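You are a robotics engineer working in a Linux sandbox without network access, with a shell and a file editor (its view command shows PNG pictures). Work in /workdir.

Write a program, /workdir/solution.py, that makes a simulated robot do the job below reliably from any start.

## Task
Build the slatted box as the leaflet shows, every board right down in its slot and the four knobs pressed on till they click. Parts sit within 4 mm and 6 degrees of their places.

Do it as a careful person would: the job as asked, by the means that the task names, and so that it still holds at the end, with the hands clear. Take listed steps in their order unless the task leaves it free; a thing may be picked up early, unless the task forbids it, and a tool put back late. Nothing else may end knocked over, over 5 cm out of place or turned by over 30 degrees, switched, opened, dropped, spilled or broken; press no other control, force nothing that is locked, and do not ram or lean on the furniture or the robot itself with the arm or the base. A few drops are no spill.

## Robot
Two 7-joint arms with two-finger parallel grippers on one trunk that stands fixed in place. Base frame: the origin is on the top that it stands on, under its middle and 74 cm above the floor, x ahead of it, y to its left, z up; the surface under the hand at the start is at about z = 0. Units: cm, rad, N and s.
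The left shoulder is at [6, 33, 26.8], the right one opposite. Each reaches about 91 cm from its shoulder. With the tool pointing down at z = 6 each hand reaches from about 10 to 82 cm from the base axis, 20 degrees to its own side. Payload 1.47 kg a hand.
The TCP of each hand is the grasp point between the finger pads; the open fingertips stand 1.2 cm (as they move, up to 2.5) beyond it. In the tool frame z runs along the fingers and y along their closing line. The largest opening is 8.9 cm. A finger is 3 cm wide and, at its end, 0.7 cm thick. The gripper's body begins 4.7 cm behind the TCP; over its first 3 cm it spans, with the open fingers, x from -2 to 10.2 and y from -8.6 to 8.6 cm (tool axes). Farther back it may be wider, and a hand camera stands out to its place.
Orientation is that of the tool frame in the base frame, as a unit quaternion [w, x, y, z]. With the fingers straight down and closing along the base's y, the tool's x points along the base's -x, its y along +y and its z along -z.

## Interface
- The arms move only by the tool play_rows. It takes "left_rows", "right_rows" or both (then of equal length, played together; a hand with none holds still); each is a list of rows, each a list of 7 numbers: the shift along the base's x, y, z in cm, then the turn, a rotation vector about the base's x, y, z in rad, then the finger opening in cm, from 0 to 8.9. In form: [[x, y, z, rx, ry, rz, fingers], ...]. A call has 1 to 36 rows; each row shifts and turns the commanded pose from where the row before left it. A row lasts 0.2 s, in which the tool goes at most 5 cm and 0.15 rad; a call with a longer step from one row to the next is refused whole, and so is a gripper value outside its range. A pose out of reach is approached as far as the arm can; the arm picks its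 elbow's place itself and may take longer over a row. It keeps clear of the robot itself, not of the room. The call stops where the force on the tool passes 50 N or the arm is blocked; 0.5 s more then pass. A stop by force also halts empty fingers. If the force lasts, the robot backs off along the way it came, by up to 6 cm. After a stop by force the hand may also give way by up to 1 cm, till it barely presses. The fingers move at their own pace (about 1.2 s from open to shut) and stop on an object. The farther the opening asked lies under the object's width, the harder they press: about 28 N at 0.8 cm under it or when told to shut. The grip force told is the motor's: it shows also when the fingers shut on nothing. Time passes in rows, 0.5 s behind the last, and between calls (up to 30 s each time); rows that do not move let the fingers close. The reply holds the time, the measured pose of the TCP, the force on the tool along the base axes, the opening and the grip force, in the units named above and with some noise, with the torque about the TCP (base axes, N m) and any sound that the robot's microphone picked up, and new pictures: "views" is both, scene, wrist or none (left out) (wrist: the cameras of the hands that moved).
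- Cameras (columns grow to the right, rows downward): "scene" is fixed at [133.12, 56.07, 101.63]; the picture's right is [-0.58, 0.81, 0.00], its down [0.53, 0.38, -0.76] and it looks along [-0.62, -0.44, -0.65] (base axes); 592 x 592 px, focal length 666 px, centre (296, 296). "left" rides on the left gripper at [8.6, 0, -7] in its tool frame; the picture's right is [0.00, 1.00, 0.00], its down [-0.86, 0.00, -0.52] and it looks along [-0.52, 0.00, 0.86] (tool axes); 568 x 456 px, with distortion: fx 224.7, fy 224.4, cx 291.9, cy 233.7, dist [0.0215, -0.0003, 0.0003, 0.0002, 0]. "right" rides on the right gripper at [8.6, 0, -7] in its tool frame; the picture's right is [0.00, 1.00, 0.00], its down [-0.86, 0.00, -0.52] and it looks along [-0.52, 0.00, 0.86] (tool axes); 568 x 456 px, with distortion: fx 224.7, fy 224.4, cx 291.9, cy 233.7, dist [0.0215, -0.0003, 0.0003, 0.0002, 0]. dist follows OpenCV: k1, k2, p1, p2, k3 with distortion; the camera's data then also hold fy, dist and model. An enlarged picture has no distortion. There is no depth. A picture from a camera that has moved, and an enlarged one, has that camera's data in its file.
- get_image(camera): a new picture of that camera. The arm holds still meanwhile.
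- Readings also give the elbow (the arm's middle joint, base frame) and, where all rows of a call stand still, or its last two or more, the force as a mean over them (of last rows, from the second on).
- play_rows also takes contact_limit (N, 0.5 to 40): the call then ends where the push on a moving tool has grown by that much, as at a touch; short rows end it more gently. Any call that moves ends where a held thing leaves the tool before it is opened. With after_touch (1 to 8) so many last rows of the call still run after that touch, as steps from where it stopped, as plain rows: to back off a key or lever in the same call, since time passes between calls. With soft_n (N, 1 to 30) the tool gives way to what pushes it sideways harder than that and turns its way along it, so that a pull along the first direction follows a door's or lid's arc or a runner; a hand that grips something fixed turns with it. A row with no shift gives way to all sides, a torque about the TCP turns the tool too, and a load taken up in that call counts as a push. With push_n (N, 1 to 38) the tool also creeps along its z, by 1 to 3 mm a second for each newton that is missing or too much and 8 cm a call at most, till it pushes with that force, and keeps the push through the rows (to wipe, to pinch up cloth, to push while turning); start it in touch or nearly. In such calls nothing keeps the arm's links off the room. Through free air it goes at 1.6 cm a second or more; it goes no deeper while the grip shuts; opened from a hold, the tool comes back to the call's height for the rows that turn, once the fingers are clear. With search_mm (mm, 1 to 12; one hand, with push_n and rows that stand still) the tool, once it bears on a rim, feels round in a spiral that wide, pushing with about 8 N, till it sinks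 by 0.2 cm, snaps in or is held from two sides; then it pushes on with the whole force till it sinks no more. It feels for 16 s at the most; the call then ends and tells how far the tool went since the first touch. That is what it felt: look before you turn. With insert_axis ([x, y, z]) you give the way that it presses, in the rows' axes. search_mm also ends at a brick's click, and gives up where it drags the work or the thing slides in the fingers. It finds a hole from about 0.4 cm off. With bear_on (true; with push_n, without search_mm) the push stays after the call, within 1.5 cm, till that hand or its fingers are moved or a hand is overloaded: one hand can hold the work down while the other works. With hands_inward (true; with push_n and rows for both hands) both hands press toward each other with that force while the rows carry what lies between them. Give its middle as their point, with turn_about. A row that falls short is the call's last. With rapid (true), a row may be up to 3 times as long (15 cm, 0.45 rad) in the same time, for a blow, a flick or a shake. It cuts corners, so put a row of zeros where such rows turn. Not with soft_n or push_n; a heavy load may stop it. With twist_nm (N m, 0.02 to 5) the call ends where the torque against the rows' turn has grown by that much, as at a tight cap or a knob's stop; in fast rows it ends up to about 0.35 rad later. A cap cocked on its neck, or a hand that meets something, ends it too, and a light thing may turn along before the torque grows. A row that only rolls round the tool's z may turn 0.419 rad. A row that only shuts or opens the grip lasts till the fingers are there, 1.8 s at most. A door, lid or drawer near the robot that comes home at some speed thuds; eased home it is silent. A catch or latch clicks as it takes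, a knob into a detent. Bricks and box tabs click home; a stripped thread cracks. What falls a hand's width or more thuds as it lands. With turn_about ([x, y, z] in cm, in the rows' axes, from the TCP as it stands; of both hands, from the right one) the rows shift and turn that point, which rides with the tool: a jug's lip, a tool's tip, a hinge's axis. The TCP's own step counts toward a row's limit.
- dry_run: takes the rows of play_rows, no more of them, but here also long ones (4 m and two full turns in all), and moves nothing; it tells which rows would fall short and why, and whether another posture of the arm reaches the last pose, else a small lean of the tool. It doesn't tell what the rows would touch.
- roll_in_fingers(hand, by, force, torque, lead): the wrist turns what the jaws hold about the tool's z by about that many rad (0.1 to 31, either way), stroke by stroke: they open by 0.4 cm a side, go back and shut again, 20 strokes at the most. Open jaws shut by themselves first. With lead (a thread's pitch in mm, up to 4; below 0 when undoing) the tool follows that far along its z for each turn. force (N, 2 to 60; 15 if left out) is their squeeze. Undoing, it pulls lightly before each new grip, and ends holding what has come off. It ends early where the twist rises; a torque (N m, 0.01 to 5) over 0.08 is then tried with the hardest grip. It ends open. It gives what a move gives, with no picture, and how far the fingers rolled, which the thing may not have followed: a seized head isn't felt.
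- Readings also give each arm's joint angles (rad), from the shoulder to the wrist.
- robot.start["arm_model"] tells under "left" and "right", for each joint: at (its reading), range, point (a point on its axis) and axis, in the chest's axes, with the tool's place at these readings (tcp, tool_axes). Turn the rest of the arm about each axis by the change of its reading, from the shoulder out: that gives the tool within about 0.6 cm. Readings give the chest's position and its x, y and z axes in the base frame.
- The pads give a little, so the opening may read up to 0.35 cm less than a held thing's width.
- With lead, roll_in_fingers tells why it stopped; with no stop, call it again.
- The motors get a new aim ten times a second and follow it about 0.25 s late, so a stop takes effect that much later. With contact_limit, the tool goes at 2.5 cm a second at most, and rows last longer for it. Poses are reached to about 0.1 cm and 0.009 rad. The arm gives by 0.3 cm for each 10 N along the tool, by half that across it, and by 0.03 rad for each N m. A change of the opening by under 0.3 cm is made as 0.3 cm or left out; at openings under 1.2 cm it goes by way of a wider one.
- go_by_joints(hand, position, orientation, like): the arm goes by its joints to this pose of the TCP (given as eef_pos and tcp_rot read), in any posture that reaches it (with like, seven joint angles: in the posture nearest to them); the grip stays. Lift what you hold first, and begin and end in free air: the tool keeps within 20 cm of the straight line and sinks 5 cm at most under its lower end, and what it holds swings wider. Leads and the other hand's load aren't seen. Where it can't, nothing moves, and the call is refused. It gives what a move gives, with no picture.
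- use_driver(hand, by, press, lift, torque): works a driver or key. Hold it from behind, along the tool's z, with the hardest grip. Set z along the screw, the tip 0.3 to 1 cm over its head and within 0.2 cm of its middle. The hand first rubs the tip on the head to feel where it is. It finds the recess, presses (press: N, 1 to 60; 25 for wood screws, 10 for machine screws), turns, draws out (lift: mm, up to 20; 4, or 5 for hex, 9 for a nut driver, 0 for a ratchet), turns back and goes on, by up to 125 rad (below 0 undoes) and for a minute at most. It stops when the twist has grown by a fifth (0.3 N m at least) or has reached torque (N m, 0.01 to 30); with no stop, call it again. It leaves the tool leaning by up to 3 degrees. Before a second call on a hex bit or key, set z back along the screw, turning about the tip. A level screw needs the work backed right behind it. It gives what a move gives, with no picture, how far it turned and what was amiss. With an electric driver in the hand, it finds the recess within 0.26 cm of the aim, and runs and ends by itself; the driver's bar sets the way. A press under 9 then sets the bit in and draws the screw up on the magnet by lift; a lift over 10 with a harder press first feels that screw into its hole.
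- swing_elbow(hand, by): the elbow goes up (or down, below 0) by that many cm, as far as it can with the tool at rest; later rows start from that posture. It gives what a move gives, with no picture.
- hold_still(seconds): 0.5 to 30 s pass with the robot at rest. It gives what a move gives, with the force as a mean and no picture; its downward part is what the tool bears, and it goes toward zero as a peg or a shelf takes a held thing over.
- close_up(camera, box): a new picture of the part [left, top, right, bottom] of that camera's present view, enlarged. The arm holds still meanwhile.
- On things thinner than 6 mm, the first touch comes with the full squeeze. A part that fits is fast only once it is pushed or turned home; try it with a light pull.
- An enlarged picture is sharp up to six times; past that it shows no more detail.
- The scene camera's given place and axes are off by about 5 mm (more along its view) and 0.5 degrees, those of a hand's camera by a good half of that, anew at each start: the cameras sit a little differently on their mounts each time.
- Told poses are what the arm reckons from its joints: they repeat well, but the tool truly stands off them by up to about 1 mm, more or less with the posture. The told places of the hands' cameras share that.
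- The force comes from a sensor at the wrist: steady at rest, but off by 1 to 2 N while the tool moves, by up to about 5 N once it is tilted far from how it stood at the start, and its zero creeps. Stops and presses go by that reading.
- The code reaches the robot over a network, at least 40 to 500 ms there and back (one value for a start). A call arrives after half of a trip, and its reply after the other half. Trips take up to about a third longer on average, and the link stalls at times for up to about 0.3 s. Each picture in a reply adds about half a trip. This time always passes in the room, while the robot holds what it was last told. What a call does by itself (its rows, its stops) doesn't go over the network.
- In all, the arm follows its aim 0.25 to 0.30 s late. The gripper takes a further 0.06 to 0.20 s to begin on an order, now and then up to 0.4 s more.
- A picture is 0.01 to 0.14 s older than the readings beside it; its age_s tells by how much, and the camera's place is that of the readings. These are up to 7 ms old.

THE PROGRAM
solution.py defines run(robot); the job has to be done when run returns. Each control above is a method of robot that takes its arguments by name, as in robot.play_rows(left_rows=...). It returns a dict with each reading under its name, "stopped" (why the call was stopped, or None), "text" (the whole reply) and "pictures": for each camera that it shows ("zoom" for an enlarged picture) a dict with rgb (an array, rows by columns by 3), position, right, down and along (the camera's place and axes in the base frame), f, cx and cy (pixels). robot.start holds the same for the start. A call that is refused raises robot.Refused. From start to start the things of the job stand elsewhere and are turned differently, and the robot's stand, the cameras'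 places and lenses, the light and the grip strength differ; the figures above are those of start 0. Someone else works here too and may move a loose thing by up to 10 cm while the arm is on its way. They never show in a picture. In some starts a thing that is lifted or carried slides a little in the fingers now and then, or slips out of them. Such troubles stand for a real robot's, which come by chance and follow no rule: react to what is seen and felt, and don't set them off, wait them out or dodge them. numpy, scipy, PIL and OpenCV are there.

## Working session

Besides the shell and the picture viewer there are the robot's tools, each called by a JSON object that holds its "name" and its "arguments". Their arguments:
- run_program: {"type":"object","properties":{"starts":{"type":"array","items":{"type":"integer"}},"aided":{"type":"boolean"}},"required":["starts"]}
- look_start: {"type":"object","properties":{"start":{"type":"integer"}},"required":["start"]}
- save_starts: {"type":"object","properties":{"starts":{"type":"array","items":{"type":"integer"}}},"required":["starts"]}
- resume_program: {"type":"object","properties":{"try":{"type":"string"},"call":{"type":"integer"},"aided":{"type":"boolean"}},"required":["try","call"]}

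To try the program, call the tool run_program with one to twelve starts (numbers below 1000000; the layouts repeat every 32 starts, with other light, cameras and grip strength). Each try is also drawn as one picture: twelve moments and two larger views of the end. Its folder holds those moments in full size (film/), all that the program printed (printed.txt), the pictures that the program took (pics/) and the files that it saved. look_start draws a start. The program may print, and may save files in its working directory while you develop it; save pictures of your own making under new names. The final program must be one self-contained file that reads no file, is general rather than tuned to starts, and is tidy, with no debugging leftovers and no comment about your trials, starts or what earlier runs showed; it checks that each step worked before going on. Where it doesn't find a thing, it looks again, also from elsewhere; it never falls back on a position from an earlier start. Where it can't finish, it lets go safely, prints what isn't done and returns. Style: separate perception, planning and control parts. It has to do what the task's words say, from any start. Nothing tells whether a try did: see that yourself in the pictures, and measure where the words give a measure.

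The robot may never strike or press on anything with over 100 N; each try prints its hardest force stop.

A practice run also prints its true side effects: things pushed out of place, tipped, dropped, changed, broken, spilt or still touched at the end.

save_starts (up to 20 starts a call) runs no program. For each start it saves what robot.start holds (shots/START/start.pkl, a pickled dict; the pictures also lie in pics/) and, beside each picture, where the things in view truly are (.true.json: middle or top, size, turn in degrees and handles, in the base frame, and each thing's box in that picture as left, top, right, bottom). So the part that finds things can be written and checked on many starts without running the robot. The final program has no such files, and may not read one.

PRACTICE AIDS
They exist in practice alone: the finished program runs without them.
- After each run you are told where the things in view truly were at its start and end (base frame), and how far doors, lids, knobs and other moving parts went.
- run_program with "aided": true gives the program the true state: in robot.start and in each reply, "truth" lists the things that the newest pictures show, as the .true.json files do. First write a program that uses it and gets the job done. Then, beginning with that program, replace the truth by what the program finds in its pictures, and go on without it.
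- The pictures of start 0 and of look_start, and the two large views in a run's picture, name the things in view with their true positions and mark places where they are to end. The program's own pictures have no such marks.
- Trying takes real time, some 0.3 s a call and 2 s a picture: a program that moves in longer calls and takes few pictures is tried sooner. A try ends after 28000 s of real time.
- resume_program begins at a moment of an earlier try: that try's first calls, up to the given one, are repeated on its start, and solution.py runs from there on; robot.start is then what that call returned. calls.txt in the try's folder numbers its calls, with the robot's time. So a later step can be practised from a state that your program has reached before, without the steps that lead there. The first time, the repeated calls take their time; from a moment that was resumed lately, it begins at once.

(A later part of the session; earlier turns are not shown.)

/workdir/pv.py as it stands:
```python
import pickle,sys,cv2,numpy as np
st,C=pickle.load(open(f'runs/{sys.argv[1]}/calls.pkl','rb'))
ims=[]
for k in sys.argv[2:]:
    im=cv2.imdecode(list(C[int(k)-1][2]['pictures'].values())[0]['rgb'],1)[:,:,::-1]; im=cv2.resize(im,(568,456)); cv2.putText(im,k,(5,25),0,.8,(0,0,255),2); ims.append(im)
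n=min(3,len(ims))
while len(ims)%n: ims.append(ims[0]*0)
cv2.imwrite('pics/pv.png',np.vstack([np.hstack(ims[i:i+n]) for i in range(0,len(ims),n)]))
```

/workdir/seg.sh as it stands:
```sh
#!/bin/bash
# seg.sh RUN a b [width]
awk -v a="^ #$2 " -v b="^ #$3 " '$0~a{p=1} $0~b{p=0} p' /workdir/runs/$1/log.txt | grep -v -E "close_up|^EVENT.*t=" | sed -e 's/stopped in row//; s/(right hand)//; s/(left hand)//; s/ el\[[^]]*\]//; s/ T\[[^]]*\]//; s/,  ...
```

```bash
cd /workdir && cat src/d_planning.py
```

```text
# ======================================================================================================
# Planning: which hand takes which part to which seat, with what grasp and along what way
# ======================================================================================================

SIDES = ("left", "right")
SHOULDERS = {"left": np.array([6, 33, 26.8]), "right": np.array([6, -33, 26.8])}
UPPER_ARM, FOREARM = 29.8, 35.1
ELBOW_CRANK = 0.178           # rad by which the elbow lies ahead of the upper arm's axis
STRETCH_RANGE = (13.0, 63.0)  # of the wrist from the shoulder
ELBOW_REAR = -9.0             # the elbow is kept ahead of this where there is a choice: no camera sees behind it
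TWIST_LIMIT = 146.0           # of the hand against the arm
CARRY_HEIGHT = 24.5           # of the TCP: what it carries is clear of the box and the holders
KNOB_CARRY_HEIGHT = 18.0
HIGH_WAY = 40.0               # a height of the TCP that is clear of everything
TILTS = {0: 0.0, 10: 0.6, 20: 1.6, 30: 3.5, 38: 7.0, -10: 1.5, -20: 3.0, -30: 5.0}    # and what they cost
STOPOVER_COST = 7.0
SETBACK_COST = 6.0            # of trying again what has failed
MEETING_POINT = (48, 0, 27)   # where one hand passes a part to the other
FAR_LIMIT = 66.0              # nothing is dragged farther out than this, toward the table's edge
LEG_ROWS = 16                 # a way of more rows is split, so that the elbow can be raised in between


# Where a part that lies flat is taken across its edges: the middle between the fingers, and the width there.
SLAT_RIMS = [((x, 0, 2.3), 4.0) for x in (-6, -3, 0, 3, 6)]
RIMS = {"post": [((0, 0, z), POST_WIDTH) for z in (2.9, 4.4, 6.5, 8.5)],
        "divider": [((x, 0, 5.2), 8.0) for x in (-4.9, 4.9)],
        "end board": [((x, 0, 2.8), 5.6) for x in (-0.7, 0.7)], "green slat": SLAT_RIMS, "cream slat": SLAT_RIMS}


def other_side(side):
    return SIDES[1 - SIDES.index(side)]


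def bearing(side, position):
    return np.degrees(np.arctan2(*(np.asarray(position) - SHOULDERS[side])[[1, 0]]))


def twist(side, tool):
    return wrap(heading_of(tool) - bearing(side, tool[:3, 3]))


def wrist_of(side, tool):
    behind = tool[:3, 3] - 24.7 * tool[:3, 2]
    inward = SHOULDERS[side] - behind
    inward = inward - (inward @ tool[:3, 2]) * tool[:3, 2]
    return behind + 7.6 * inward / np.linalg.norm(inward)


def stretch_of(side, tool):
    return np.linalg.norm(wrist_of(side, tool) - SHOULDERS[side])


def top_elbow(side, tool):
    """Where the elbow is when it is as high as it can be."""
    shoulder, wrist = SHOULDERS[side], wrist_of(side, tool)
    stretch = np.linalg.norm(wrist - shoulder)
    along = (wrist - shoulder) / stretch
    up = np.array([0, 0, 1]) - along[2] * along
    out = (stretch ** 2 + UPPER_ARM ** 2 - FOREARM ** 2) / (2 * stretch)
    return shoulder + out * along + np.sqrt(max(UPPER_ARM ** 2 - out ** 2, 0)) * up / np.linalg.norm(up)


def eased(side, tool, stretch, rear=ELBOW_REAR):
    """The pose, shifted level till the arm is stretched no more than this and its elbow is no farther back."""
    inward = apply(frame(yaw=bearing(side, wrist_of(side, tool))), (-0.25, 0, 0))
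    for _ in range(200):
        if stretch_of(side, tool) > stretch:
            tool = shifted(tool, inward)
        elif top_elbow(side, tool)[0] < rear:
            tool = shifted(tool, (0.25, 0, 0))
        else:
            break
    return tool


def strain(side, tool):
    """How awkward a pose of the tool is for an arm; infinite out of its reach."""
    stretch, turn = stretch_of(side, tool), abs(twist(side, tool))
    if not STRETCH_RANGE[0] <= stretch <= STRETCH_RANGE[1] or turn > TWIST_LIMIT or tool[2, 2] > -0.55:
        return np.inf
    near_limits = 20 * max(stretch + 1.3 - STRETCH_RANGE[1], 0) + 2 * max(turn + 7 - TWIST_LIMIT, 0)
    return (turn / 100) ** 2 + (max(stretch - 55, 25 - stretch, 0) / 5) ** 2 + near_limits


def arm_room(side, tool, points):
    """How much room points leave to an arm with its elbow up: enough from one on, none at zero.

    The shoulder's housing stands out to the arm's left; its rim is also taken as it stands when the elbow drifts.
    """
    shoulder, elbow, wrist = SHOULDERS[side], top_elbow(side, tool), wrist_of(side, tool)
    left = np.cross((0, 0, 1), wrist - shoulder)
    left /= np.linalg.norm(left)
    upper = Rotation.from_rotvec(-ELBOW_CRANK * left).apply(elbow - shoulder) / UPPER_ARM
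    links = [*np.linspace(shoulder + 3.5 * left, shoulder + UPPER_ARM * upper, 14), *np.linspace(elbow, wrist, 10)[:-2]]
    rim = 3.5 * np.cross(left, upper) + 5.8 * left + 2.8 * upper
    rims = [shoulder + apply(frame(yaw=drift), rim) for drift in (-15, 0, 15)]
    return min((cdist(points, links).min() - 5.0) / 2.5, (cdist(points, rims).min() - 2.6) / 1.2)


def crowding(side, tool, opening, obstacles, load=None):
    """What it costs that the arm, the hand or its load come close to things; infinite where they touch."""
    bodies = [Thing("hand", tool, [*hand_shape(opening), CAMERA_HOUSING])]
    if bodies[0].corners()[:, 2].min() < 0:
        return np.inf
    if load:
        bodies.append(Thing(load[0].kind, tool @ inverse(load[1].pose)))
    stands = [thing for thing in obstacles if thing.kind == "leaflet"]
    others = [thing for thing in obstacles if thing not in stands]
    room = min([arm_room(side, tool, stand.skin()) for stand in stands] + [1.0])
    for body in bodies:
        room = min(room, gap_between(body, stands) / 1.2, gap_between(body, others) / 0.25) if room > 0 else room
    return 30 * (1 - room) if room > 0 else np.inf


@dataclass(eq=False)
class Grasp:
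    """A way to hold a part."""
    cost: float
    pose: np.ndarray          # of the tool, in the part's frame
    tilt: float               # of the tool, where the part is put down
    width: float              # of the part between the fingers
    by_rims: bool = False     # with the fingertips right down on what the part lies on

    @property
    def opening(self):
        return round(min(self.width + 1.6, 8.9), 1) if self.width else 0


def grasps(kind):
    """The ways to hold a kind of part for putting it in its place."""
    for tilt, cost in TILTS.items():
        lowest = fingertip_drop(THICKNESS, tilt)
        if kind == "post":
            for heading in (0, 90, 180, 270):
                yield Grasp(cost, tool_pose((0, 0, 9.4), heading, tilt), tilt, POST_WIDTH)
                yield Grasp(cost + 0.5, tool_pose((0, 0, 10.2), heading, tilt), tilt, POST_WIDTH)
        elif kind == "knob":
            yield Grasp(cost, tool_pose((0, 0, lowest + 0.2), 0, tilt), tilt, KNOB_WIDTH)
        elif kind in ("divider", "end board"):
            yield Grasp(cost, tool_pose((0, 0, 8.2), 0, tilt), tilt, THICKNESS)
            yield Grasp(cost + 12, tool_pose((0, 0, lowest + 7.8), 0, tilt), tilt, THICKNESS)
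        else:
            for offset, extra in ((3.2, 0.0), (4.2, 0.4), (5.2, 1.0), (6.2, 2.0), (-3.2, 4.0)):
                yield Grasp(cost + extra, tool_pose((offset, 0, lowest + 2.25), 0, tilt), tilt, THICKNESS)
                yield Grasp(cost + extra + 0.5, tool_pose((offset, 0, lowest + 2.6), 0, tilt), tilt, THICKNESS)


def slot_grasps(kind):
    """The ways to hold a kind of part for standing it in any slot."""
    for grasp, offset in itertools.product(grasps(kind), (0, -2, 2, -4, 4)):
        if offset == 0 or kind in ("divider", "end board"):
            yield replace(grasp, cost=grasp.cost + abs(offset) / 2, pose=shifted(grasp.pose, (offset, 0, 0)))


def rim_grasps(kind):
    """The ways to pick up a kind of part that lies flat."""
    for (middle, width), sense, tilt in itertools.product(RIMS[kind], (-90, 90), (0, 20, -20, 30)):
        if kind == "post":
            depth, squares = width / 2, [tool_pose(middle, heading, tilt=sense) for heading in (0, 90, 180, 270)]
        else:
            depth, squares = THICKNESS / 2, [tool_pose(middle, 0, roll=sense)]
        lowest = fingertip_drop(width, tilt)
        for square in squares:
            yield Grasp(2 * TILTS[tilt], square @ frame((0, 0, depth - lowest - 0.15), pitch=tilt), tilt, width, True)


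def righting_grasps(knob):
    """The ways to pick up a fallen knob, each with the tilt that then stands it up, or else lays it on its side."""
    steepest, ground, waist = max(TILTS), knob.corners()[:, 2].min(), apply(knob.pose, (0, 0, 0.7))
    for heading, tilt in itertools.product(range(0, 360, 10), (0, 20, -20, steepest, -steepest)):
        tool = tool_pose(waist, heading, tilt)
        depth = (ground + fingertip_drop(KNOB_WIDTH, tilt) + 0.2 - waist[2]) / tool[2, 2]
        held = inverse(knob.pose) @ tool @ frame((0, 0, depth))
        upright = tilt_of(held)
        stands_up = abs(upright) < steepest + KNOB_TIPS_BACK
        wanted = upright if stands_up else upright - np.copysign(KNOB_ON_SIDE, upright)
        righting = np.clip(wanted, -steepest, steepest)
        if abs(roll_of(held)) < 6:
            cost = abs(tilt) / 20 + abs(wanted - righting) / 3 + (0 if stands_up else 40)
            yield Grasp(cost, held, righting, KNOB_WIDTH)


def carry_height(kind):
    return KNOB_CARRY_HEIGHT if kind == "knob" else CARRY_HEIGHT


def hover_over(kind, tool):
    """Where the tool comes down from to this pose: the steepest way between the fingers, to a knob along itself."""
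    way = tool[:3, 2] if kind == "knob" and tool[2, 3] < 5 else (0, 0, 1) - tool[2, 1] * tool[:3, 1]
    return shifted(tool, way / way[2] * (carry_height(kind) - tool[2, 3])) if abs(way[2]) > 0.3 else tool


def best_turn(side, kind, grasp, pose, turns, obstacles):
    """The best of the turns of a part at this pose for the hand to come down on it: (cost, turn)."""
    tools = {turn: pose @ frame(yaw=turn) @ grasp.pose for turn in turns}
    ways = {turn: (tool, hover_over(kind, tool)) for turn, tool in tools.items()}
    best = (np.inf, 0)
    for effort, turn in sorted((max(strain(side, tool) for tool in way), turn) for turn, way in ways.items()):
        cost = effort
        for tool in np.linspace(*ways[turn], 5):
            if cost < best[0]:
                cost = max(cost, effort + crowding(side, tool, grasp.opening, obstacles))
        best = min(best, (cost, turn))
    return best


@dataclass
class Transfer:
    """A hand's taking of a part to a seat; the part is first turned as its symmetry allows."""
    cost: float
    side: str
    part: Thing
    seat: Seat | None
    grasp: Grasp
    pick_turn: float
    second_grasp: Grasp | None = None     # with which the other hand takes the part over on the way


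def setback_cost(part_or_seat, side, grasp):
    return SETBACK_COST * part_or_seat.setbacks.count((side, grasp.tilt))


def best_transfer(things, parts, seat):
    """The easiest way to bring one of the parts to the seat with one hand; None if there is none."""
    best = None
    for side, grasp in itertools.product(SIDES, sorted(grasps(seat.kind), key=lambda way: way.cost)):
        cost = grasp.cost + setback_cost(seat, side, grasp)
        limit = best.cost if best else np.inf
        if cost < limit:
            others = [thing for thing in things if thing not in parts]
            cost += best_turn(side, seat.kind, grasp, seat.pose, seat.turns, others)[0]
        for part in parts if cost < limit else ():
            others = [thing for thing in things if thing is not part]
            extra, turn = best_turn(side, part.kind, grasp, part.pose, SYMMETRY[part.kind], others)
            extra += setback_cost(part, side, grasp)
            if cost + extra < limit:
                best, limit = Transfer(cost + extra, side, part, seat, grasp, turn), cost + extra
    return best


def bare_spots(things):
    """Places on the table with nothing near them, the roomiest first."""
    spots = np.array([(x, y, 0.0) for x in (36, 44, 52, 60) for y in range(-24, 25, 6)])
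    rooms = cdist(spots[:, :2], np.vstack([thing.skin() for thing in things])[:, :2]).min(1)
    return [frame(spots[i]) for i in np.argsort(-rooms) if rooms[i] > 4.5]


def over_bare_spot(side, things):
    """A pose from which a hand can come down on the table, with as much room as it can reach."""
    tools = [tool_pose((*spot[:2, 3], CARRY_HEIGHT), 0) for spot in bare_spots(things)]
    return next((tool for tool in tools if strain(side, tool) < 2), own_side(side, 40, 20, CARRY_HEIGHT))


def stopovers(things, kind, free_seats):
    """Where a part may be put down, to be taken on with another grasp or hand."""
    if kind == "knob":
        return [table_seat(spot) for spot in bare_spots(things)]
    return [replace(seat, turns=FITTING_TURNS[kind]) for seat in free_seats]


def occupants(seat, parts):
    return [part for part in parts if part.seat and part.distance(apply(seat.pose, [(0, 0, 1)]))[0] < 0.1]


def plan_for_seat(things, parts, seat, other_seats):
    """The first transfer on the way to filling the seat, and the cost of the whole way."""
    direct = best_transfer(things, parts, seat)
    best = (direct.cost if direct else np.inf, direct)
    if best[0] < STOPOVER_COST:
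        return best
    for stop in stopovers(things, seat.kind, other_seats):
        waiting = Thing(seat.kind, stop.pose, seat=stop)
        second = best_transfer([*things, waiting], [waiting], seat)
        first = second and STOPOVER_COST + second.cost < best[0] and best_transfer(things, parts, stop)
        if first and STOPOVER_COST + first.cost + second.cost < best[0]:
            best = (STOPOVER_COST + first.cost + second.cost, first)
    return best


def next_transfer(things, parts, seats, free_seats):
    """What to do next to fill the seats with the parts: the hardest comes first, while others can be stopovers."""
    plans = [plan_for_seat(things, occupants(seat, parts) or parts, seat,
                           [other for other in free_seats if other is not seat])
             for seat in [seat for seat in seats if seat in free_seats] or seats]
    plans = [plan for plan in plans if plan[1]]
    return max(plans, key=lambda plan: plan[0])[1] if plans else None


def best_meeting(side, first, second):
    """Where a hand best passes on a part, each hand coming down on it from its own side: (cost, pose of the part)."""
    held = {side: first, other_side(side): second}
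    left, right = (held[side].pose for side in SIDES)
    up, leftward = -unit(left[:3, 2] + right[:3, 2]), unit(right[:3, 2] - left[:3, 2])
    middle = np.eye(4)
    middle[:3] = np.column_stack([np.cross(leftward, up), leftward, up, (left + right)[:3, 3] / 2])
    poses = [frame(MEETING_POINT, yaw) @ inverse(middle) for yaw in range(-45, 46, 15)]
    return min(((sum(strain(side, pose @ held[side].pose) for side in SIDES), pose) for pose in poses),
               key=lambda meeting: meeting[0])


def hands_apart(first, second):
    """Whether two hands can hold a part at once, and the second can come up to it."""
    def hand(grasp, opening, back=0.0):
        return Thing("hand", grasp.pose @ frame((0, 0, -back)), [*hand_shape(opening), CAMERA_HOUSING])

    others = [hand(second, second.opening, back) for back in (0, 3, 6)]
    return gap_between(hand(first, first.opening), others) > 0.8


def pickups(things, part, ways, turns):
    """The transfers, still without a seat, in which a fallen part is taken in one of these ways, easiest first."""
    others, transfers = [thing for thing in things if thing is not part], []
    for side, grasp in itertools.product(SIDES, ways):
        effort, turn = best_turn(side, part.kind, grasp, part.pose, turns, things if grasp.by_rims else others)
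        if effort < np.inf:
            cost = effort + grasp.cost + setback_cost(part, side, grasp)
            transfers.append(Transfer(cost, side, part, None, grasp, turn))
    return sorted(transfers, key=lambda transfer: transfer.cost)


def rescue(things, part, seats):
    """The easiest way to stand a fallen post or board in one of the seats, with one hand or both, if there is one."""
    kind, others = part.kind, [thing for thing in things if thing is not part]
    if kind == "knob":
        return None
    upright = sorted(slot_grasps(kind), key=lambda grasp: grasp.cost)

    @lru_cache(None)
    def easiest_seat(side, grasp):
        return min(((best_turn(side, kind, grasp, seat.pose, seat.turns, others)[0], seat) for seat in seats),
                   key=lambda choice: choice[0], default=(np.inf, None))

    best = None
    for pickup in pickups(things, part, [*upright, *rim_grasps(kind)], SYMMETRY[kind]):
        first, passed_on = pickup.grasp, pickup.grasp.by_rims
        for second in upright if passed_on else [first]:
            cost = pickup.cost + passed_on * (STOPOVER_COST + second.cost)
            limit = best.cost if best else np.inf
            if passed_on and cost < limit:
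                cost += best_meeting(pickup.side, first, second)[0]
            if cost < limit and (not passed_on or hands_apart(first, second)):
                extra, seat = easiest_seat(other_side(pickup.side) if passed_on else pickup.side, second)
                if cost + extra < limit:
                    best = replace(pickup, cost=cost + extra, seat=seat, second_grasp=second if passed_on else None)
    return best


def next_effort(side, laid, grasp, others):
    """What it will cost to go on with a part that one hand lays down: to right it if a knob, else for the other."""
    if laid.kind != "knob":
        return min(best_turn(other_side(side), laid.kind, grasp, laid.pose, SYMMETRY[laid.kind], others)[0], 10)
    if lean_of(laid.pose) < KNOB_TIPS_BACK:
        return 0
    ways = sorted(righting_grasps(laid), key=lambda way: way.cost)[:2]
    return min([pickup.cost for pickup in pickups([laid, *others], laid, ways, (0,))] + [60])


def laying_down(things, part):
    """The easiest way to lay a fallen part in the open, so that it is easy to go on from there, if there is one."""
    kind, others = part.kind, [thing for thing in things if thing is not part]
    ways, turns = (righting_grasps(part), (0,)) if kind == "knob" else (rim_grasps(kind), SYMMETRY[kind])
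    for pickup in pickups(things, part, ways, turns)[:20]:
        side, grasp = pickup.side, pickup.grasp
        laid = tool_pose((0, 0, fingertip_drop(grasp.width, grasp.tilt) + 0.2), 0, grasp.tilt) @ inverse(grasp.pose)
        laid = shifted(laid, -Thing(kind, laid).middle * (1, 1, 0))
        best = (np.inf, None)
        for spot, yaw in itertools.product(bare_spots(others)[:8], range(0, 360, 30)):
            lying = Thing(kind, spot @ frame(yaw=yaw) @ laid)
            effort = best_turn(side, kind, grasp, lying.pose, (0,), others)[0]
            if effort < best[0] and gap_between(lying, others) > 2:
                best = min(best, (effort + next_effort(side, lying, grasp, others), lying), key=lambda way: way[0])
        if best[1]:
            return replace(pickup, seat=Seat(kind, best[1].pose, None, 0.0, (0,)))
    return None


def clear_shifts(part, others):
    """The ways to slide a part over the table without running into things, those that free it most first."""
    def slid(shift):
        return Thing(part.kind, shifted(part.pose, np.add(shift, (0, 0, 0.5))))

    skins, ways = np.vstack([thing.skin() for thing in others])[:, :2], []
    least_gap, farthest = min(gap_between(slid(0), others), 0), part.corners()[:, 0].max()
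    for yaw in range(0, 360, 20):
        for distance in (1.5, 3, 4.5, 6, 7.5, 9):
            shift = apply(frame(yaw=yaw), (distance, 0, 0))
            if gap_between(slid(shift), others) < least_gap or shift[0] > max(FAR_LIMIT - farthest, 0.1):
                break
            room = min(cdist(slid(shift).skin()[:, :2], skins).min(), 5)
            ways.append((room + distance / 10 - np.linalg.norm((part.middle + shift - MEETING_POINT)[:2]) / 4, shift))
    return [shift for _, shift in sorted(ways, key=lambda way: -way[0])]


def dragging(things, part):
    """How the shut fingertips can drag a fallen part into the open: (side, tool on it, shift), or None."""
    others, above = [thing for thing in things if thing is not part], part.middle + (0, 0, 20)
    origin, down = apply(inverse(part.pose), above), -part.pose[2:3, :3]
    top = frame(above - (0, 0, min(solid.entry(origin, down)[0] for solid in part.solids)))
    for shift in clear_shifts(part, others)[:12]:
        best = (np.inf,)
        for side, tilt in itertools.product(SIDES, TILTS):
            tip = (-np.clip(tilt / 12, -1.3, 1.3), 0, fingertip_reach(0))
            touch = Grasp(TILTS[tilt], tool_pose((0, 0, 0.1), 0, tilt) @ frame(np.negative(tip)), tilt, 0)
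            cost, turn = best_turn(side, part.kind, touch, top, range(0, 360, 30), others)
            tool = top @ frame(yaw=turn) @ touch.pose
            cost += touch.cost + max(strain(side, pose) + crowding(side, pose, 0, others)
                                     for pose in np.linspace(tool, shifted(tool, shift), 4))
            if cost < best[0]:
                best = (cost, side, tool, shift)
        if best[0] < np.inf:
            return best[1:]
    return None


def sweep(side, start, goal, stride=3.5):
    """Poses in reach from the start to the goal, eased at both ends; the hand turns the way its joint allows."""
    ends = np.array([[*tool[:3, 3], bearing(side, tool[:3, 3]) + twist(side, tool), tilt_of(tool), roll_of(tool)]
                     for tool in (start, goal)])
    change = ends[1] - ends[0]
    strides = max(np.linalg.norm(change[:3]) / stride, np.linalg.norm(change[3:]) / 7.5)
    speeds = np.array([min(k + 1, int(strides) + 3 - k, 2) for k in range(int(strides) + 3)], float)
    between = ends[0] + np.cumsum(speeds)[:-1, None] / speeds.sum() * change
    stretch = max(STRETCH_RANGE[1], stretch_of(side, start), stretch_of(side, goal)) + 0.2
    rear = min(ELBOW_REAR, top_elbow(side, start)[0], top_elbow(side, goal)[0]) - 1
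    return [eased(side, tool_pose(row[:3], *row[3:]), stretch, rear) for row in between] + [goal]


def aloft(side, tool):
    return eased(side, at_height(tool, HIGH_WAY), STRETCH_RANGE[1] - 1)


def risk_of_loss(poses, floor):
    """How much of a way is where a knob, if it fell, would be lost in the box or over the table's edge."""
    points = np.array([pose[:3, 3] for pose in poses])
    outside = np.maximum(np.abs(apply(inverse(floor.pose), points)[:, :2]) - (MORTISE_X, MORTISE_Y), 0)
    risks = np.maximum(1 - np.linalg.norm(outside, axis=1) / 6, (points[:, 0] - FAR_LIMIT) / 6)
    return np.clip(risks[1:], 0.02, 1) @ np.linalg.norm(np.diff(points, axis=0), axis=1)


def ways_round(side, start, goal, floor):
    """Detours past one or two corners of the box."""
    corners = [apply(floor.pose, (sx * (MORTISE_X + 6), sy * (MORTISE_Y + 6), goal[2, 3])) for sx, sy, _ in CORNERS]
    straight = sweep(side, start, goal)
    for first, turns in itertools.product(range(4), ((0,), (0, 1), (0, -1))):
        poses = [straight[len(straight) * (k + 1) // (len(turns) + 1)] for k in range(len(turns))]
        places = [corners[(first + turn) % 4] for turn in turns]
        yield [eased(side, tool_pose(place, bearing(side, place) + twist(side, pose), tilt_of(pose)),
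                     STRETCH_RANGE[1] - 1) for place, pose in zip(places, poses)]


def route(side, start, goal, opening, obstacles, load=None):
    """Stations between two poses at carrying height or above: straight, else round the leaflet's stand or over it.

    A knob is carried round the box, as the hands can't reach into that.
    """
    def ahead(tool):
        return shifted(tool, (max(50 - tool[0, 3], 0), 0, 0))

    stands = [thing for thing in obstacles if thing.kind == "leaflet"]
    boxes = [thing for thing in obstacles if thing.kind == "floor" and load and load[0].kind == "knob"]
    detours = [[], [ahead(goal)], [ahead(start)], [ahead(start), ahead(goal)], [aloft(side, start), aloft(side, goal)],
               *(way for floor in boxes for way in ways_round(side, start, goal, floor))]
    best = (np.inf, [goal])
    for stations in ([*detour, goal] for detour in detours):
        poses = [pose for leg in zip([start, *stations], stations) for pose in sweep(side, *leg)]
        cost = sum(risk_of_loss(poses, floor) / 3 for floor in boxes)
        if cost < best[0]:
            cost += max(crowding(side, pose, opening, stands, load) for pose in poses[1:-1])
            best = min(best, (cost, stations), key=lambda way: way[0])
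    stations = []
    for leg in zip([start, *best[1]], best[1]):
        poses = sweep(side, *leg)
        stations += [poses[stretch[-1]] for stretch in np.array_split(range(len(poses)), 1 + len(poses) // LEG_ROWS)]
    return stations


def viewpoint(side, target, turn, height):
    """A pose of the tool in reach, turned so against the arm, from which its camera looks at the target."""
    tilt = 15.0
    heading = bearing(side, target) + turn
    offset = 6.5 - (height + 9 - target[2]) * np.tan(np.radians(31 - tilt))
    tool = shifted(tool_pose((*target[:2], height), heading, tilt), apply(frame(yaw=heading), (-offset, 0, 0)))
    return eased(side, tool, STRETCH_RANGE[1] - 3)


def own_side(side, x, y, z, heading=0.0, tilt=0.0):
    """A pose given for the left hand, mirrored for the right."""
    sign = 1 if side == "left" else -1
    return tool_pose((x, sign * y, z), sign * heading, tilt)


RESTS = {side: own_side(side, 36, 50, 32) for side in SIDES}
LOOKOUTS = [{side: own_side(side, *pose) for side in SIDES}
            for pose in ((54, 27, 36, 0, 5), (42, 44, 38, 0, 5), (62, 14, 33, 0, 15), (52, 30, 36, 90, 0))]
```

```bash
cd /workdir && python pv.py 029_start179 268 270 272 286 288 290 562 564 566 2>&1 | tail -3; ./seg.sh 029_start179 262 276 150
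```

```text
    im=cv2.imdecode(list(C[int(k)-1][2]['pictures'].values())[0]['rgb'],1)[:,:,::-1]; im=cv2.resize(im,(568,456)); cv2.putText(im,k,(5,25),0,.8,(0,0,255),2); ims.append(im)
                    ~~~~~~~~~~~~~~~~~~~~~~~~~~~~~~~~~~~~~~~~~^^^
IndexError: list index out of range
 #263 r 13x[-0.1,2.4,0.0] g2.2  -> [62.5,-30.59,24.92] F[-0.8,-0.3,-0.1] op 2.20/0 
 #264 r 12x[-0.09,2.19,0.03] g2.2  -> [62.46,-28.43,24.92] F[-0.6,-0.2,-0.1] op 2.20/0 
   fit green slat(1) mv [-0.02,0.05,0.15] rot [-0.17,-0.1,0.09] met 16/92=0.17 at [66.04,-34.57,0.72] 83.6 ERR [-3.02,-1.57,-0.98] yaw 26.6 tilt 66/0.
EVENT #266 misfit ['','green slat'] -> inf
   fit green slat(1) mv [-0.0,-0.04,0.0] rot [0.02,0.1,0.12] met 2/99=0.02 at [57.38,-37.18,0.55] 83.6 ERR [-1.34,4.1,0.06] yaw 0.6 tilt 0/0.1
EVENT #266 misfit ['','green slat'] -> inf
   ranked [(0.98,[65.0,-31.2,4.0],[0.7,-0.6,-0.4]),(0.97,[65.0,-31.2,4.0],[0.7,-0.6,-0.4]),(0.97,[65.0,-31.2,4.0],[-0.7,0.6,0.4]),(0.97,[65.0,-31.2,4.
EVENT #266 find_fallen green slat -> True [65.0,-31.2,4.0] lean 66  ERR [0.22,-0.07,-0.02] yaw 0.1 tilt 66/66.3 5s
 #267 r 13x[1.68,-2.67,0.02] g2.2  -> [64.12,-31.1,24.95] F[-0.8,-0.7,-0.1] op 2.20/0 
 #268 r 12x[1.53,-2.43,0.03] g2.2  -> [65.58,-33.49,24.91] F[-0.9,-0.5,0.2] op 2.20/0 
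 #270 r 12x[-0.06,2.3,0.02] g2.2  -> [65.53,-31.21,24.94] F[-0.7,0.0,0.3] op 2.20/0 
 #271 r 12x[-0.04,2.3,0.03] g2.2  -> [65.55,-28.92,24.93] F[-0.7,-0.4,-0.1] op 2.20/0 
   ranked [(0.99,[64.9,-31.2,4.0],[0.7,-0.6,-0.4]),(0.99,[64.9,-31.3,4.0],[-0.7,0.6,0.4]),(0.99,[64.9,-31.3,4.0],[0.7,-0.6,-0.4]),(0.99,[64.9,-31.3,4.
EVENT #273 find_fallen green slat -> True [64.9,-31.2,4.0] lean 66  ERR [-0.2,0.06,-0.02] yaw 0.2 tilt 66/65.7 5s
EVENT rescue None 0s
EVENT righting None
EVENT dragging green slat ('right',[65.3,-31.2,7.0],10,[-1.1,-1.0,0.0])
 #274 r 13x[-0.18,-2.33,-0.47] g0.0  -> [65.4,-31.17,24.4] F[-0.9,-0.7,-0.3] op 0.00/23 
 #275 r 10x[-0.02,-0.03,-15.93] g0.0  -> [65.41,-31.17,8.49] F[-0.9,-0.3,-0.2] op 0.00/22 
```

```bash
cd /workdir && cat src/b_kit.py
```

```text
# ======================================================================================================
# The kit: shapes of the parts (origin under the middle, x along them) and their places in the box
# ======================================================================================================

FLOOR_TOP = 1.8
MORTISE_X, MORTISE_Y = 10.7, 6.2
GROOVE_OFFSET = 0.28          # the grooves lie this far outward of the middle of a post
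POST_TENON, POST_TOP, PIN_TOP = 1.2, 10.6, 11.5
POST_LENGTH = POST_TOP - POST_TENON
DIVIDER_TENON = 1.2
BOARD_HEIGHT, SLAT_HEIGHT, THICKNESS = 9.2, 4.6, 0.7
POST_WIDTH, KNOB_WIDTH = 2.6, 2.9
KNOB_TIPS_BACK, KNOB_ON_SIDE = 42.0, 112.0     # the most lean from which a knob stands up, and the lean where it lies
CORNERS = ((-1, -1, 0), (1, -1, 90), (1, 1, 180), (-1, 1, 270))   # with the yaw that faces the grooves in


def post_shape(grooved):
    sections = [((-1.3, 1.3), (-1.3, 1.3))]
    if grooved:
        sections = [((-1.3, 0.6), (-1.3, 0.6)), ((-1.3, 1.3), (-1.3, -0.7)), ((-1.3, -0.7), (-1.3, 1.3)),
                    ((0.15, 1.3), (0.15, 1.3))]
    return [block(xs, ys, (POST_TENON, POST_TOP), "teal", 0.06) for xs, ys in sections] + [
        turned([(0.4, POST_TOP), (0.4, PIN_TOP - 0.12), (0.3, PIN_TOP)], "wood"),
        block((-0.69, 0.69), (-0.69, 0.69), (0, POST_TENON), "tenon")]


def divider_shape():
    arc = [(4.7 + 1.2 * np.cos(a), 8.0 + 1.2 * np.sin(a)) for a in np.linspace(0, np.pi / 2, 6)]
    outline = [(-5.9, DIVIDER_TENON), (5.9, DIVIDER_TENON)] + arc + [(-x, z) for x, z in arc[::-1]]
    return [plank(outline, "mint"), block((-2.97, 2.97), (-0.33, 0.33), (0, DIVIDER_TENON), "mint")]


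def end_board_shape():
    """The board round its hand hole."""
    stiles = [plank(clipped_rectangle(xs, (0, BOARD_HEIGHT), 0.4), "sage") for xs in ((-5.5, -2.75), (2.75, 5.5))]
    return stiles + [plank([(-5, low), (5, low), (5, high), (-5, high)], "sage")
                     for low, high in ((0, 5.6), (7.7, BOARD_HEIGHT))]


def slat_shape(colour):
    ears = [plank(clipped_rectangle(xs, (0, SLAT_HEIGHT), 0.38), colour) for xs in ((-10, -8.45), (8.45, 10))]
    return ears + [plank([(-9.5, 0.3), (9.5, 0.3), (9.5, 4.3), (-9.5, 4.3)], colour)]


def leaflet_shape():
    """The sheet on its stand (origin in the middle of its foot, x out of it) and the larger prints on it."""
    slope = np.radians(60)

    def on_sheet(outline, colour, layer=0.0):
        return Solid([(layer + lift - up * np.cos(slope), across, up * np.sin(slope))
                      for across, up in outline for lift in (0.05, 0.1)], colour)

    def dot(across, up, radius):
        angles = np.linspace(0, 2 * np.pi, 10, endpoint=False)
        return on_sheet(zip(across + radius * np.cos(angles), up + radius * np.sin(angles)), "pink", 0.1)

    section = ((0, 0), (-15.3, 26.6), (-16.0, 26.2), (-0.8, 0))
    return [Solid([(x, y, z) for x, z in section for y in (-21.3, 21.3)], "plain"),
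            block((-17, 0), (-21.3, 21.3), (0, 0.5), "plain"),
            on_sheet([(8.05, 1.0), (19.0, 1.0), (19.0, 8.05), (8.05, 8.05)], "wood"),
            on_sheet([(-15.9, 25.1), (-8.8, 22.3), (-11.5, 18.9), (-18.6, 22.0)], "wood"),
            dot(-8.0, 8.65, 0.8), dot(-1.9, 8.4, 0.45), dot(-3.75, 6.3, 0.45), dot(3.5, 6.3, 0.45),
            *(dot(across, up, 0.6) for across in (8.85, 18.15) for up in (1.85, 7.2))]


SHAPES = {
    "floor": [block((-12.5, 12.5), (-8, 8), (0, FLOOR_TOP), "wood")],
    "post": post_shape(grooved=True),
    "divider": divider_shape(),
    "end board": end_board_shape(),
    "green slat": slat_shape("sage"),
    "cream slat": slat_shape("cream"),
    "knob": [turned([(1.45, 0), (1.45, 1.45), (1.08, 2.0), (0.5, 2.3)], "pink")],
    "post holder": [block((-5.2, 5.2), (-5.2, 5.2), (0, 2.2), "wood")],
    "board holder": [block((-5, 5), (-6, 6), (0, 2.4), "wood")],
    "slat holder": [block((-6, 6), (-8, 8), (0, 2.4), "wood")],
    "leaflet": leaflet_shape(),
}

PLAIN_POST = post_shape(grooved=False)    # stands for a post whose grooves haven't been seen yet


def square_rim(x, y, half_x, half_y):
    return [(x + sx * half_x, y + sy * half_y, FLOOR_TOP) for sx, sy, _ in CORNERS]


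# The rims of the holes that show dark, counter-clockwise as seen from outside.
HOLES = {"floor": [square_rim(sx * MORTISE_X, sy * MORTISE_Y, 0.735, 0.735) for sx, sy, _ in CORNERS]
         + [square_rim(0, 0, 0.39, 3.03)],
         "knob": [[(0.44 * np.sin(angle), 0.44 * np.cos(angle), 0.08) for angle in np.arange(12) * np.pi / 6]]}

# How the parts come: for each holder the depth of its slots and what stands in them.
HOLDERS = {
    "post holder": (1.2, [("post", (x, y, 1.0)) for x in (-3.1, 3.1) for y in (-3.1, 3.1)]),
    "board holder": (1.6, [("end board", (0, -4.3, 0.8)), ("divider", (0, 0, 0.8)), ("end board", (0, 4.3, 0.8))]),
    "slat holder": (1.9, [("cream slat", (0, 6.3, 0.5)), ("green slat", (0, 2.1, 0.5)),
                          ("cream slat", (0, -2.1, 0.5)), ("green slat", (0, -6.3, 0.5))]),
}

# The leaflet's steps in their order: the kind of part, how deep it goes in, its places on the floor board.
STEPS = [
    ("post", POST_TENON,
     [frame((sx * MORTISE_X, sy * MORTISE_Y, FLOOR_TOP - POST_TENON), yaw) for sx, sy, yaw in CORNERS]),
    ("divider", DIVIDER_TENON, [frame((0, 0, FLOOR_TOP - DIVIDER_TENON), 90)]),
    ("end board", POST_LENGTH, [frame((s * (MORTISE_X + GROOVE_OFFSET), 0, FLOOR_TOP), 90) for s in (-1, 1)]),
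    ("green slat", POST_LENGTH, [frame((0, s * (MORTISE_Y + GROOVE_OFFSET), FLOOR_TOP)) for s in (-1, 1)]),
    ("cream slat", POST_LENGTH - SLAT_HEIGHT,
     [frame((0, s * (MORTISE_Y + GROOVE_OFFSET), FLOOR_TOP + SLAT_HEIGHT)) for s in (-1, 1)]),
    ("knob", PIN_TOP - POST_TOP,
     [frame((sx * MORTISE_X, sy * MORTISE_Y, FLOOR_TOP + POST_LENGTH)) for sx, sy, _ in CORNERS]),
]

# The turns about its upright axis that leave a part as it was.
SYMMETRY = {"post": (0,), "divider": (0, 180), "end board": (0, 180), "green slat": (0, 180),
            "cream slat": (0, 180), "knob": tuple(range(0, 360, 15))}
FITTING_TURNS = {**SYMMETRY, "post": (0, 90, 180, 270)}     # with which it goes into a slot at all


class Thing:
    """Something on the table or in a hand, and where it is believed to be; a part that has fallen has no seat."""

    def __init__(self, kind, pose, solids=None, seat=None):
        self.kind = kind
        self.pose = pose
        self.solids = solids or SHAPES[kind]
        self.seat = seat
        self.setbacks = []        # the hands and tilts with which it couldn't be gripped

    @property
    def position(self):
        return self.pose[:3, 3]

    @property
    def middle(self):
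        return apply(self.pose, (0, 0, self.height / 2))

    @property
    def height(self):
        return max(solid.corners[:, 2].max() for solid in self.solids)

    @property
    def support(self):
        """The holder or floor board that it stands in, if any."""
        return self.seat and self.seat.support

    def corners(self):
        return apply(self.pose, np.vstack([solid.corners for solid in self.solids]))

    def skin(self):
        return apply(self.pose, np.vstack([solid.skin for solid in self.solids]))

    def distance(self, points):
        local = apply(inverse(self.pose), points)
        return np.min([solid.distance(local) for solid in self.solids], axis=0)


def gap_between(moving, obstacles):
    """The least gap between a thing and obstacles, as far as it is under 3 cm."""
    gap, skin = 3.0, moving.skin()
    for obstacle in obstacles:
        other = obstacle.skin()
        low, high = np.maximum(skin.min(0), other.min(0)) - gap, np.minimum(skin.max(0), other.max(0)) + gap
        for points, body in ((skin, obstacle), (other, moving)):
            near = ((points > low) & (points < high)).all(1)
            if near.any():
                gap = min(gap, body.distance(points[near]).min())
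    return gap


@dataclass(eq=False)
class Seat:
    """A place for a part: in the frame of a support, or without one on the table."""
    kind: str
    place: np.ndarray
    support: Thing | None
    depth: float              # how deep the part goes in
    turns: tuple              # the turns with which it may go there
    setbacks: list = field(default_factory=list)      # the hands and tilts with which it didn't get in

    @property
    def pose(self):
        return self.place if self.support is None else self.support.pose @ self.place


def table_seat(pose):
    return Seat("knob", pose, None, 0.0, SYMMETRY["knob"])


def fingertip_reach(opening):
    """How far the fingertips stand beyond the TCP; the fingers swing on 5.5 cm links."""
    return np.sqrt(5.5 ** 2 - (opening / 2 - 0.89) ** 2) - 3.0


def fingertip_drop(opening, tilt):
    """How far the fingers' lowest corner is below the TCP."""
    return fingertip_reach(opening) * np.cos(np.radians(tilt)) + 1.62 * abs(np.sin(np.radians(tilt)))


@lru_cache(None)
def hand_shape(opening):
    """The gripper with its camera and wrist, in the tool frame."""
    tip, inner = fingertip_reach(opening), opening / 2
    solids = [Solid([(x * depth, y * width, z) for depth, width, z in ((2.1, 5.0, -4.7), (3.8, 5.6, -14))
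                     for x in (-1, 1) for y in (-1, 1)], "hand"),
              turned([(4.5, -14), (6.0, -20), (6.0, -32)], "hand", sides=10),
              Solid([(x, y, z) for x, z in ((-2, -7.4), (-5, -7.9), (-7, -9.5), (-7, -16), (-2, -16))
                     for y in (-2.8, 2.8)], "hand")]
    for side in (-1, 1):
        solids += [block((-1.62, 1.62), sorted((side * inner, side * (inner + 0.72))), (tip - 4.6, tip), "hand"),
                   block((-1.1, 1.1), sorted((side * inner, side * (inner + 1.42))), (tip - 4.6, tip - 1.25), "hand"),
                   Solid([(x, side * y, z) for x in (-1.75, 1.75)
                          for y, z in ((inner, tip - 4), (inner + 1.9, tip - 4), (inner + 4.4, tip - 6.2),
                                       (max(inner + 4.4, 6.8), -6.5), (5, -9), (1, -7), (inner, tip - 6))], "hand")]
    return solids


CAMERA_HOUSING = block((2.0, 10.7), (-1.8, 1.8), (-12, -6.0), "hand")     # with its bracket
```

```bash
cd /workdir && python pv.py 029_start179 269 272 273 288 290 291 2>&1 | tail -3; grep -n "close_up\|get_image" runs/029_start179/calls.txt | sed -n 1,3p; sed -n 262,300p runs/029_start179/calls.txt | cut -c1-90
```

```text
    im=cv2.imdecode(list(C[int(k)-1][2]['pictures'].values())[0]['rgb'],1)[:,:,::-1]; im=cv2.resize(im,(568,456)); cv2.putText(im,k,(5,25),0,.8,(0,0,255),2); ims.append(im)
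                    ~~~~~~~~~~~~~~~~~~~~~~~~~~~~~~~~~~~~~~~~~^^^
IndexError: list index out of range
4:4 12.1 s close_up
6:6 15.0 s close_up
10:10 31.6 s close_up
262 648.8 s close_up
263 652.4 s play_rows
264 655.8 s play_rows
265 656.2 s close_up
266 656.8 s close_up
267 670.1 s play_rows
268 673.4 s play_rows
269 673.7 s close_up
270 677.2 s play_rows
271 680.4 s play_rows
272 680.8 s close_up
273 681.3 s close_up
274 691.2 s play_rows
275 694.1 s play_rows
276 696.6 s play_rows
277 704.6 s play_rows
278 707.7 s play_rows
279 711.0 s play_rows
280 711.4 s close_up
281 715.0 s play_rows
282 718.3 s play_rows
283 718.7 s close_up
284 719.2 s close_up
285 727.4 s play_rows
286 730.7 s play_rows
287 731.0 s close_up
288 734.7 s play_rows
289 738.0 s play_rows
290 738.3 s close_up
291 738.8 s close_up
292 748.2 s play_rows
293 751.7 s play_rows
294 752.1 s close_up
295 752.6 s close_up
296 756.5 s play_rows
297 759.5 s play_rows
298 761.8 s play_rows
299 767.7 s play_rows
300 769.1 s play_rows
```

```bash
cd /workdir && python pv.py 029_start179 269 272 273 287 290 291 2>&1 | tail -3
```

```text
(no output)
```

View /workdir/pics/pv.png

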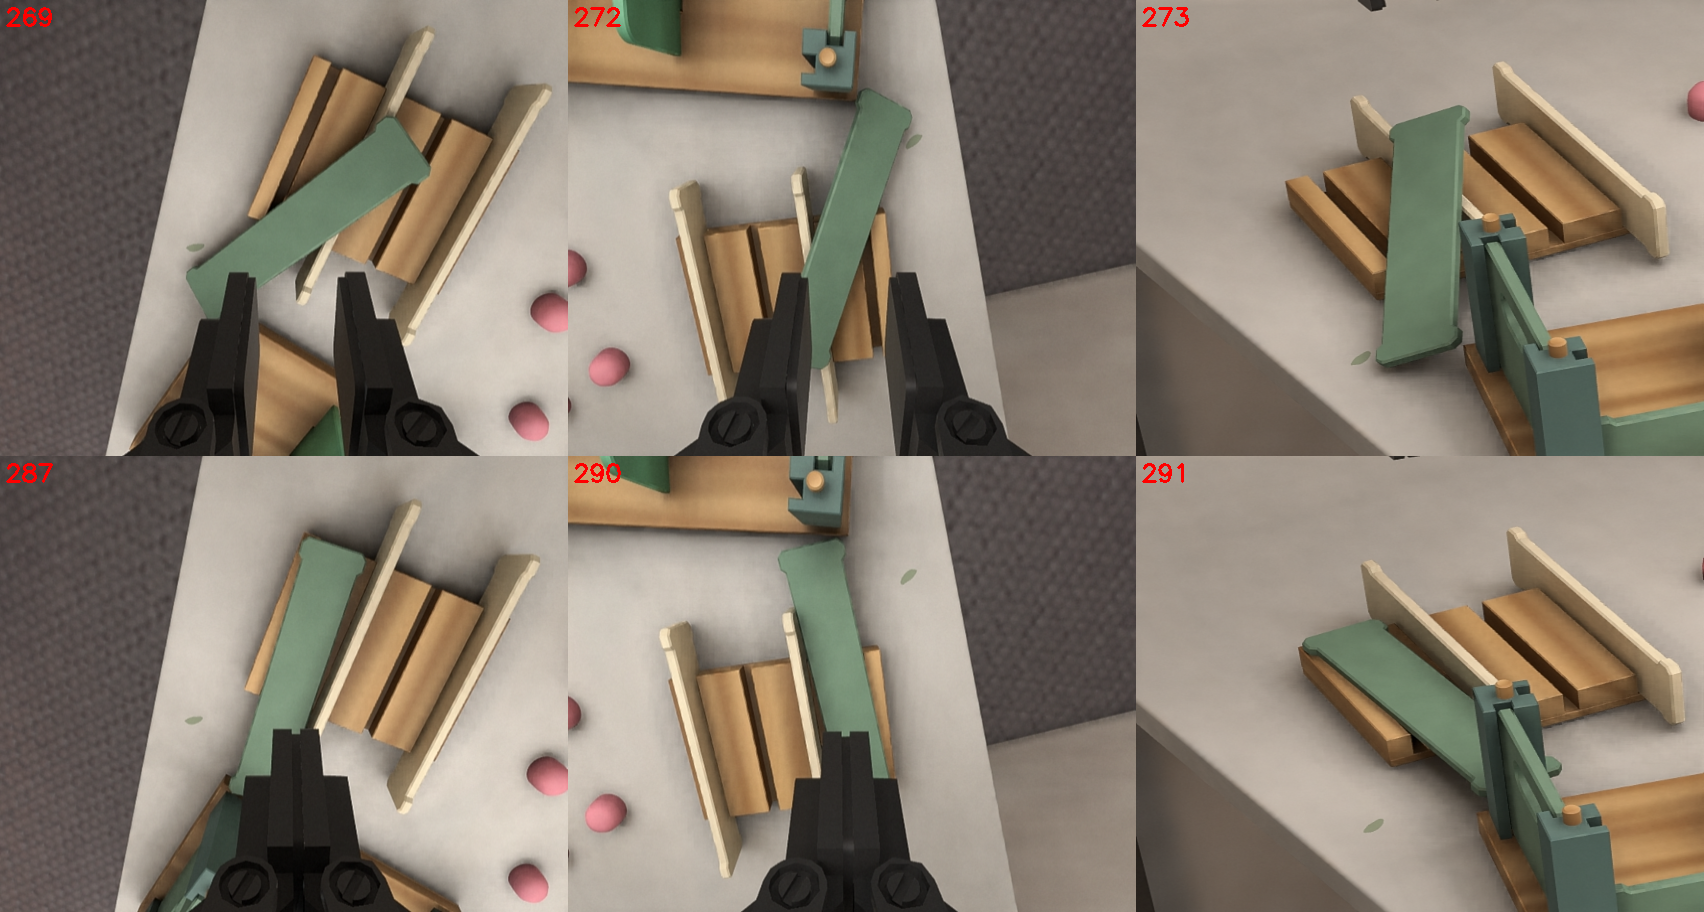

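```bash
cd /workdir && cat t26.py; cat edit.py; cat drop3.py; grep -n "def yaw_of" -A6 src/a_geometry.py
```

```text
from th import *
import sys
def seats_for(things,kind):
    out=[]
    for t in things:
        if t.kind in HOLDERS:
            d,sl=HOLDERS[t.kind]; out+=[Seat(k,frame(p),t,d,FITTING_TURNS[k]) for k,p in sl if k==kind]
        if t.kind=='floor': out+=[Seat(k,p,t,d,FITTING_TURNS[k]) for k,d,ps in STEPS for p in ps if k==kind and k in('post','divider')]
    return [s for s in out if all(np.linalg.norm(t.position-s.pose[:3,3])>1 for t in things if t.kind==kind)]
def case(f):
    vs,part,others,truth=hunt(f); sc=Scene(); sc.things=others+[part]; ok=sc.find_fallen(vs,part,.55); return ok,vs,part,sc
if __name__=='__main__':
  ims=[]
  for f in sys.argv[1:]:
    ok,vs,part,sc=case('runs/'+f+'.pkl'); t0=time.time()
    t=part.kind!='knob' and rescue(sc.things,part,seats_for(sc.apart_from([part]),part.kind)) or laying_down(sc.things,part)
    print(f,part.kind,ok,part.middle.round(1),round(lean_of(part.pose)),part.pose[:3,:3].T[:,2].round(2),t and (t.side,t.grasp.by_rims,round(t.cost,1),t.grasp.tilt,round(tilt_of(part.pose@t.grasp.pose)),round(lean_of(t.seat.pose)),t.seat.pose[:3,3].round(1)),'%.0fs'%(time.time()-t0))
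    ims.append(cv2.resize(draw(vs[-1],[part],sc.things),(380,380)))
  cv2.imwrite('pics/a.png',np.hstack(ims))
def sub(path, old, new):
    s = open(path).read()
    assert s.count(old) == 1, (path, s.count(old), old)
    open(path, 'w').write(s.replace(old, new))
def between(path, start, end, new):
    s = open(path).read()
    a = s.index(start); b = s.index(end, a) if end else len(s)
    open(path, 'w').write(s[:a] + new + s[b:])
A, B, C, D, E, F = ('src/%s.py' % n for n in ('a_geometry', 'b_kit', 'c_perception', 'd_planning', 'e_control', 'f_job'))
# ---- development: lets parts fall on purpose during the lift or early in the carry, to practise the recovery
def _let_fall(arm, poses, k):
    poses = poses[:k + 4] + [poses[:k + 4][-1]] * 2
    wide = arm.load[1].width + 1.5
    rows = [[*step_between(a, b), 0.0 if i < k else wide] for i, (a, b) in enumerate(zip([arm.aim, *poses], poses))]
    _log('EVENT DROP', arm.load[0].kind, _r(poses[k][:3, 3], 0))
    arm.asked_opening = wide
    try: arm.take_in(arm.robot.play_rows(**{arm.side + '_rows': np.round(rows, 5).tolist()}))
    finally:
        if _STATE['rng'].random() < 0.85: arm.load = None
_take0, _carry0 = Builder.take, Builder.carry_out
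def _carry(self, transfer):
    _STATE['transfer'] = transfer; return _carry0(self, transfer)
def _take(self, arm, part, grasp):
    t, rng, due = _STATE['transfer'], _STATE['rng'], False
    if part.seat and _STATE['drops'].get(part.kind, 0) > 0:
        _STATE['drops'][part.kind] -= 1; due = _STATE['drops'][part.kind] == 0
    if due and rng.random() < 0.15:
        goal = part.pose @ grasp.pose; up = (hover_over(part.kind, goal) - goal)[:3, 3]
        if not self.seize(arm, part, grasp, up): raise Astray
        poses = sweep(arm.side, arm.aim, shifted(arm.aim, up), 1.5); _let_fall(arm, poses, int(rng.integers(1, len(poses) - 2)))
    _take0(self, arm, part, grasp)
    if due:
        turn = best_turn(arm.side, part.kind, grasp, t.seat.pose, t.seat.turns, self.scene.apart_from([part]))[1]
        stations = route(arm.side, arm.aim, hover_over(part.kind, t.seat.pose @ frame(yaw=turn) @ grasp.pose), round(arm.opening, 1), self.scene.things, arm.load)
        legs = [sweep(arm.side, *leg, 3.5) for leg in zip([arm.aim, *stations], stations)]
        k = int(rng.integers(0, 1 + int(0.65 * sum(map(len, legs)))))
        for poses in legs:
            if k < len(poses): _let_fall(arm, poses, k)
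            arm.play(poses); arm.raise_elbow(); k -= len(poses)
    if _STATE.get('regain') == part.kind and not t.second_grasp:
        _STATE['regain'] = None; arm.regain_posture()
Builder.take, Builder.carry_out = _take, _carry
_run1 = _run0
def _full(robot):
    _STATE['rng'] = rng = np.random.default_rng(int(robot.start['pictures']['scene']['rgb'].sum()))
    steps = [STEPS[rng.choice(5, p=np.array([3, 1.5, 2.5, 2, 3]) / 12)], STEPS[5]]
    _STATE['drops'] = {k: int(rng.integers(1, 1 + len(p))) for k, _, p in steps}
    _STATE['regain'] = STEPS[rng.integers(6)][0] if rng.random() < 0.0 else None
    _run1(robot)
_run0 = _full
64:def yaw_of(pose):
65-    return np.degrees(np.arctan2(pose[1, 0], pose[0, 0]))
66-
67-
68-def lean_of(pose):
69-    return np.degrees(np.arccos(np.clip(pose[2, 2], -1, 1)))
70-
```

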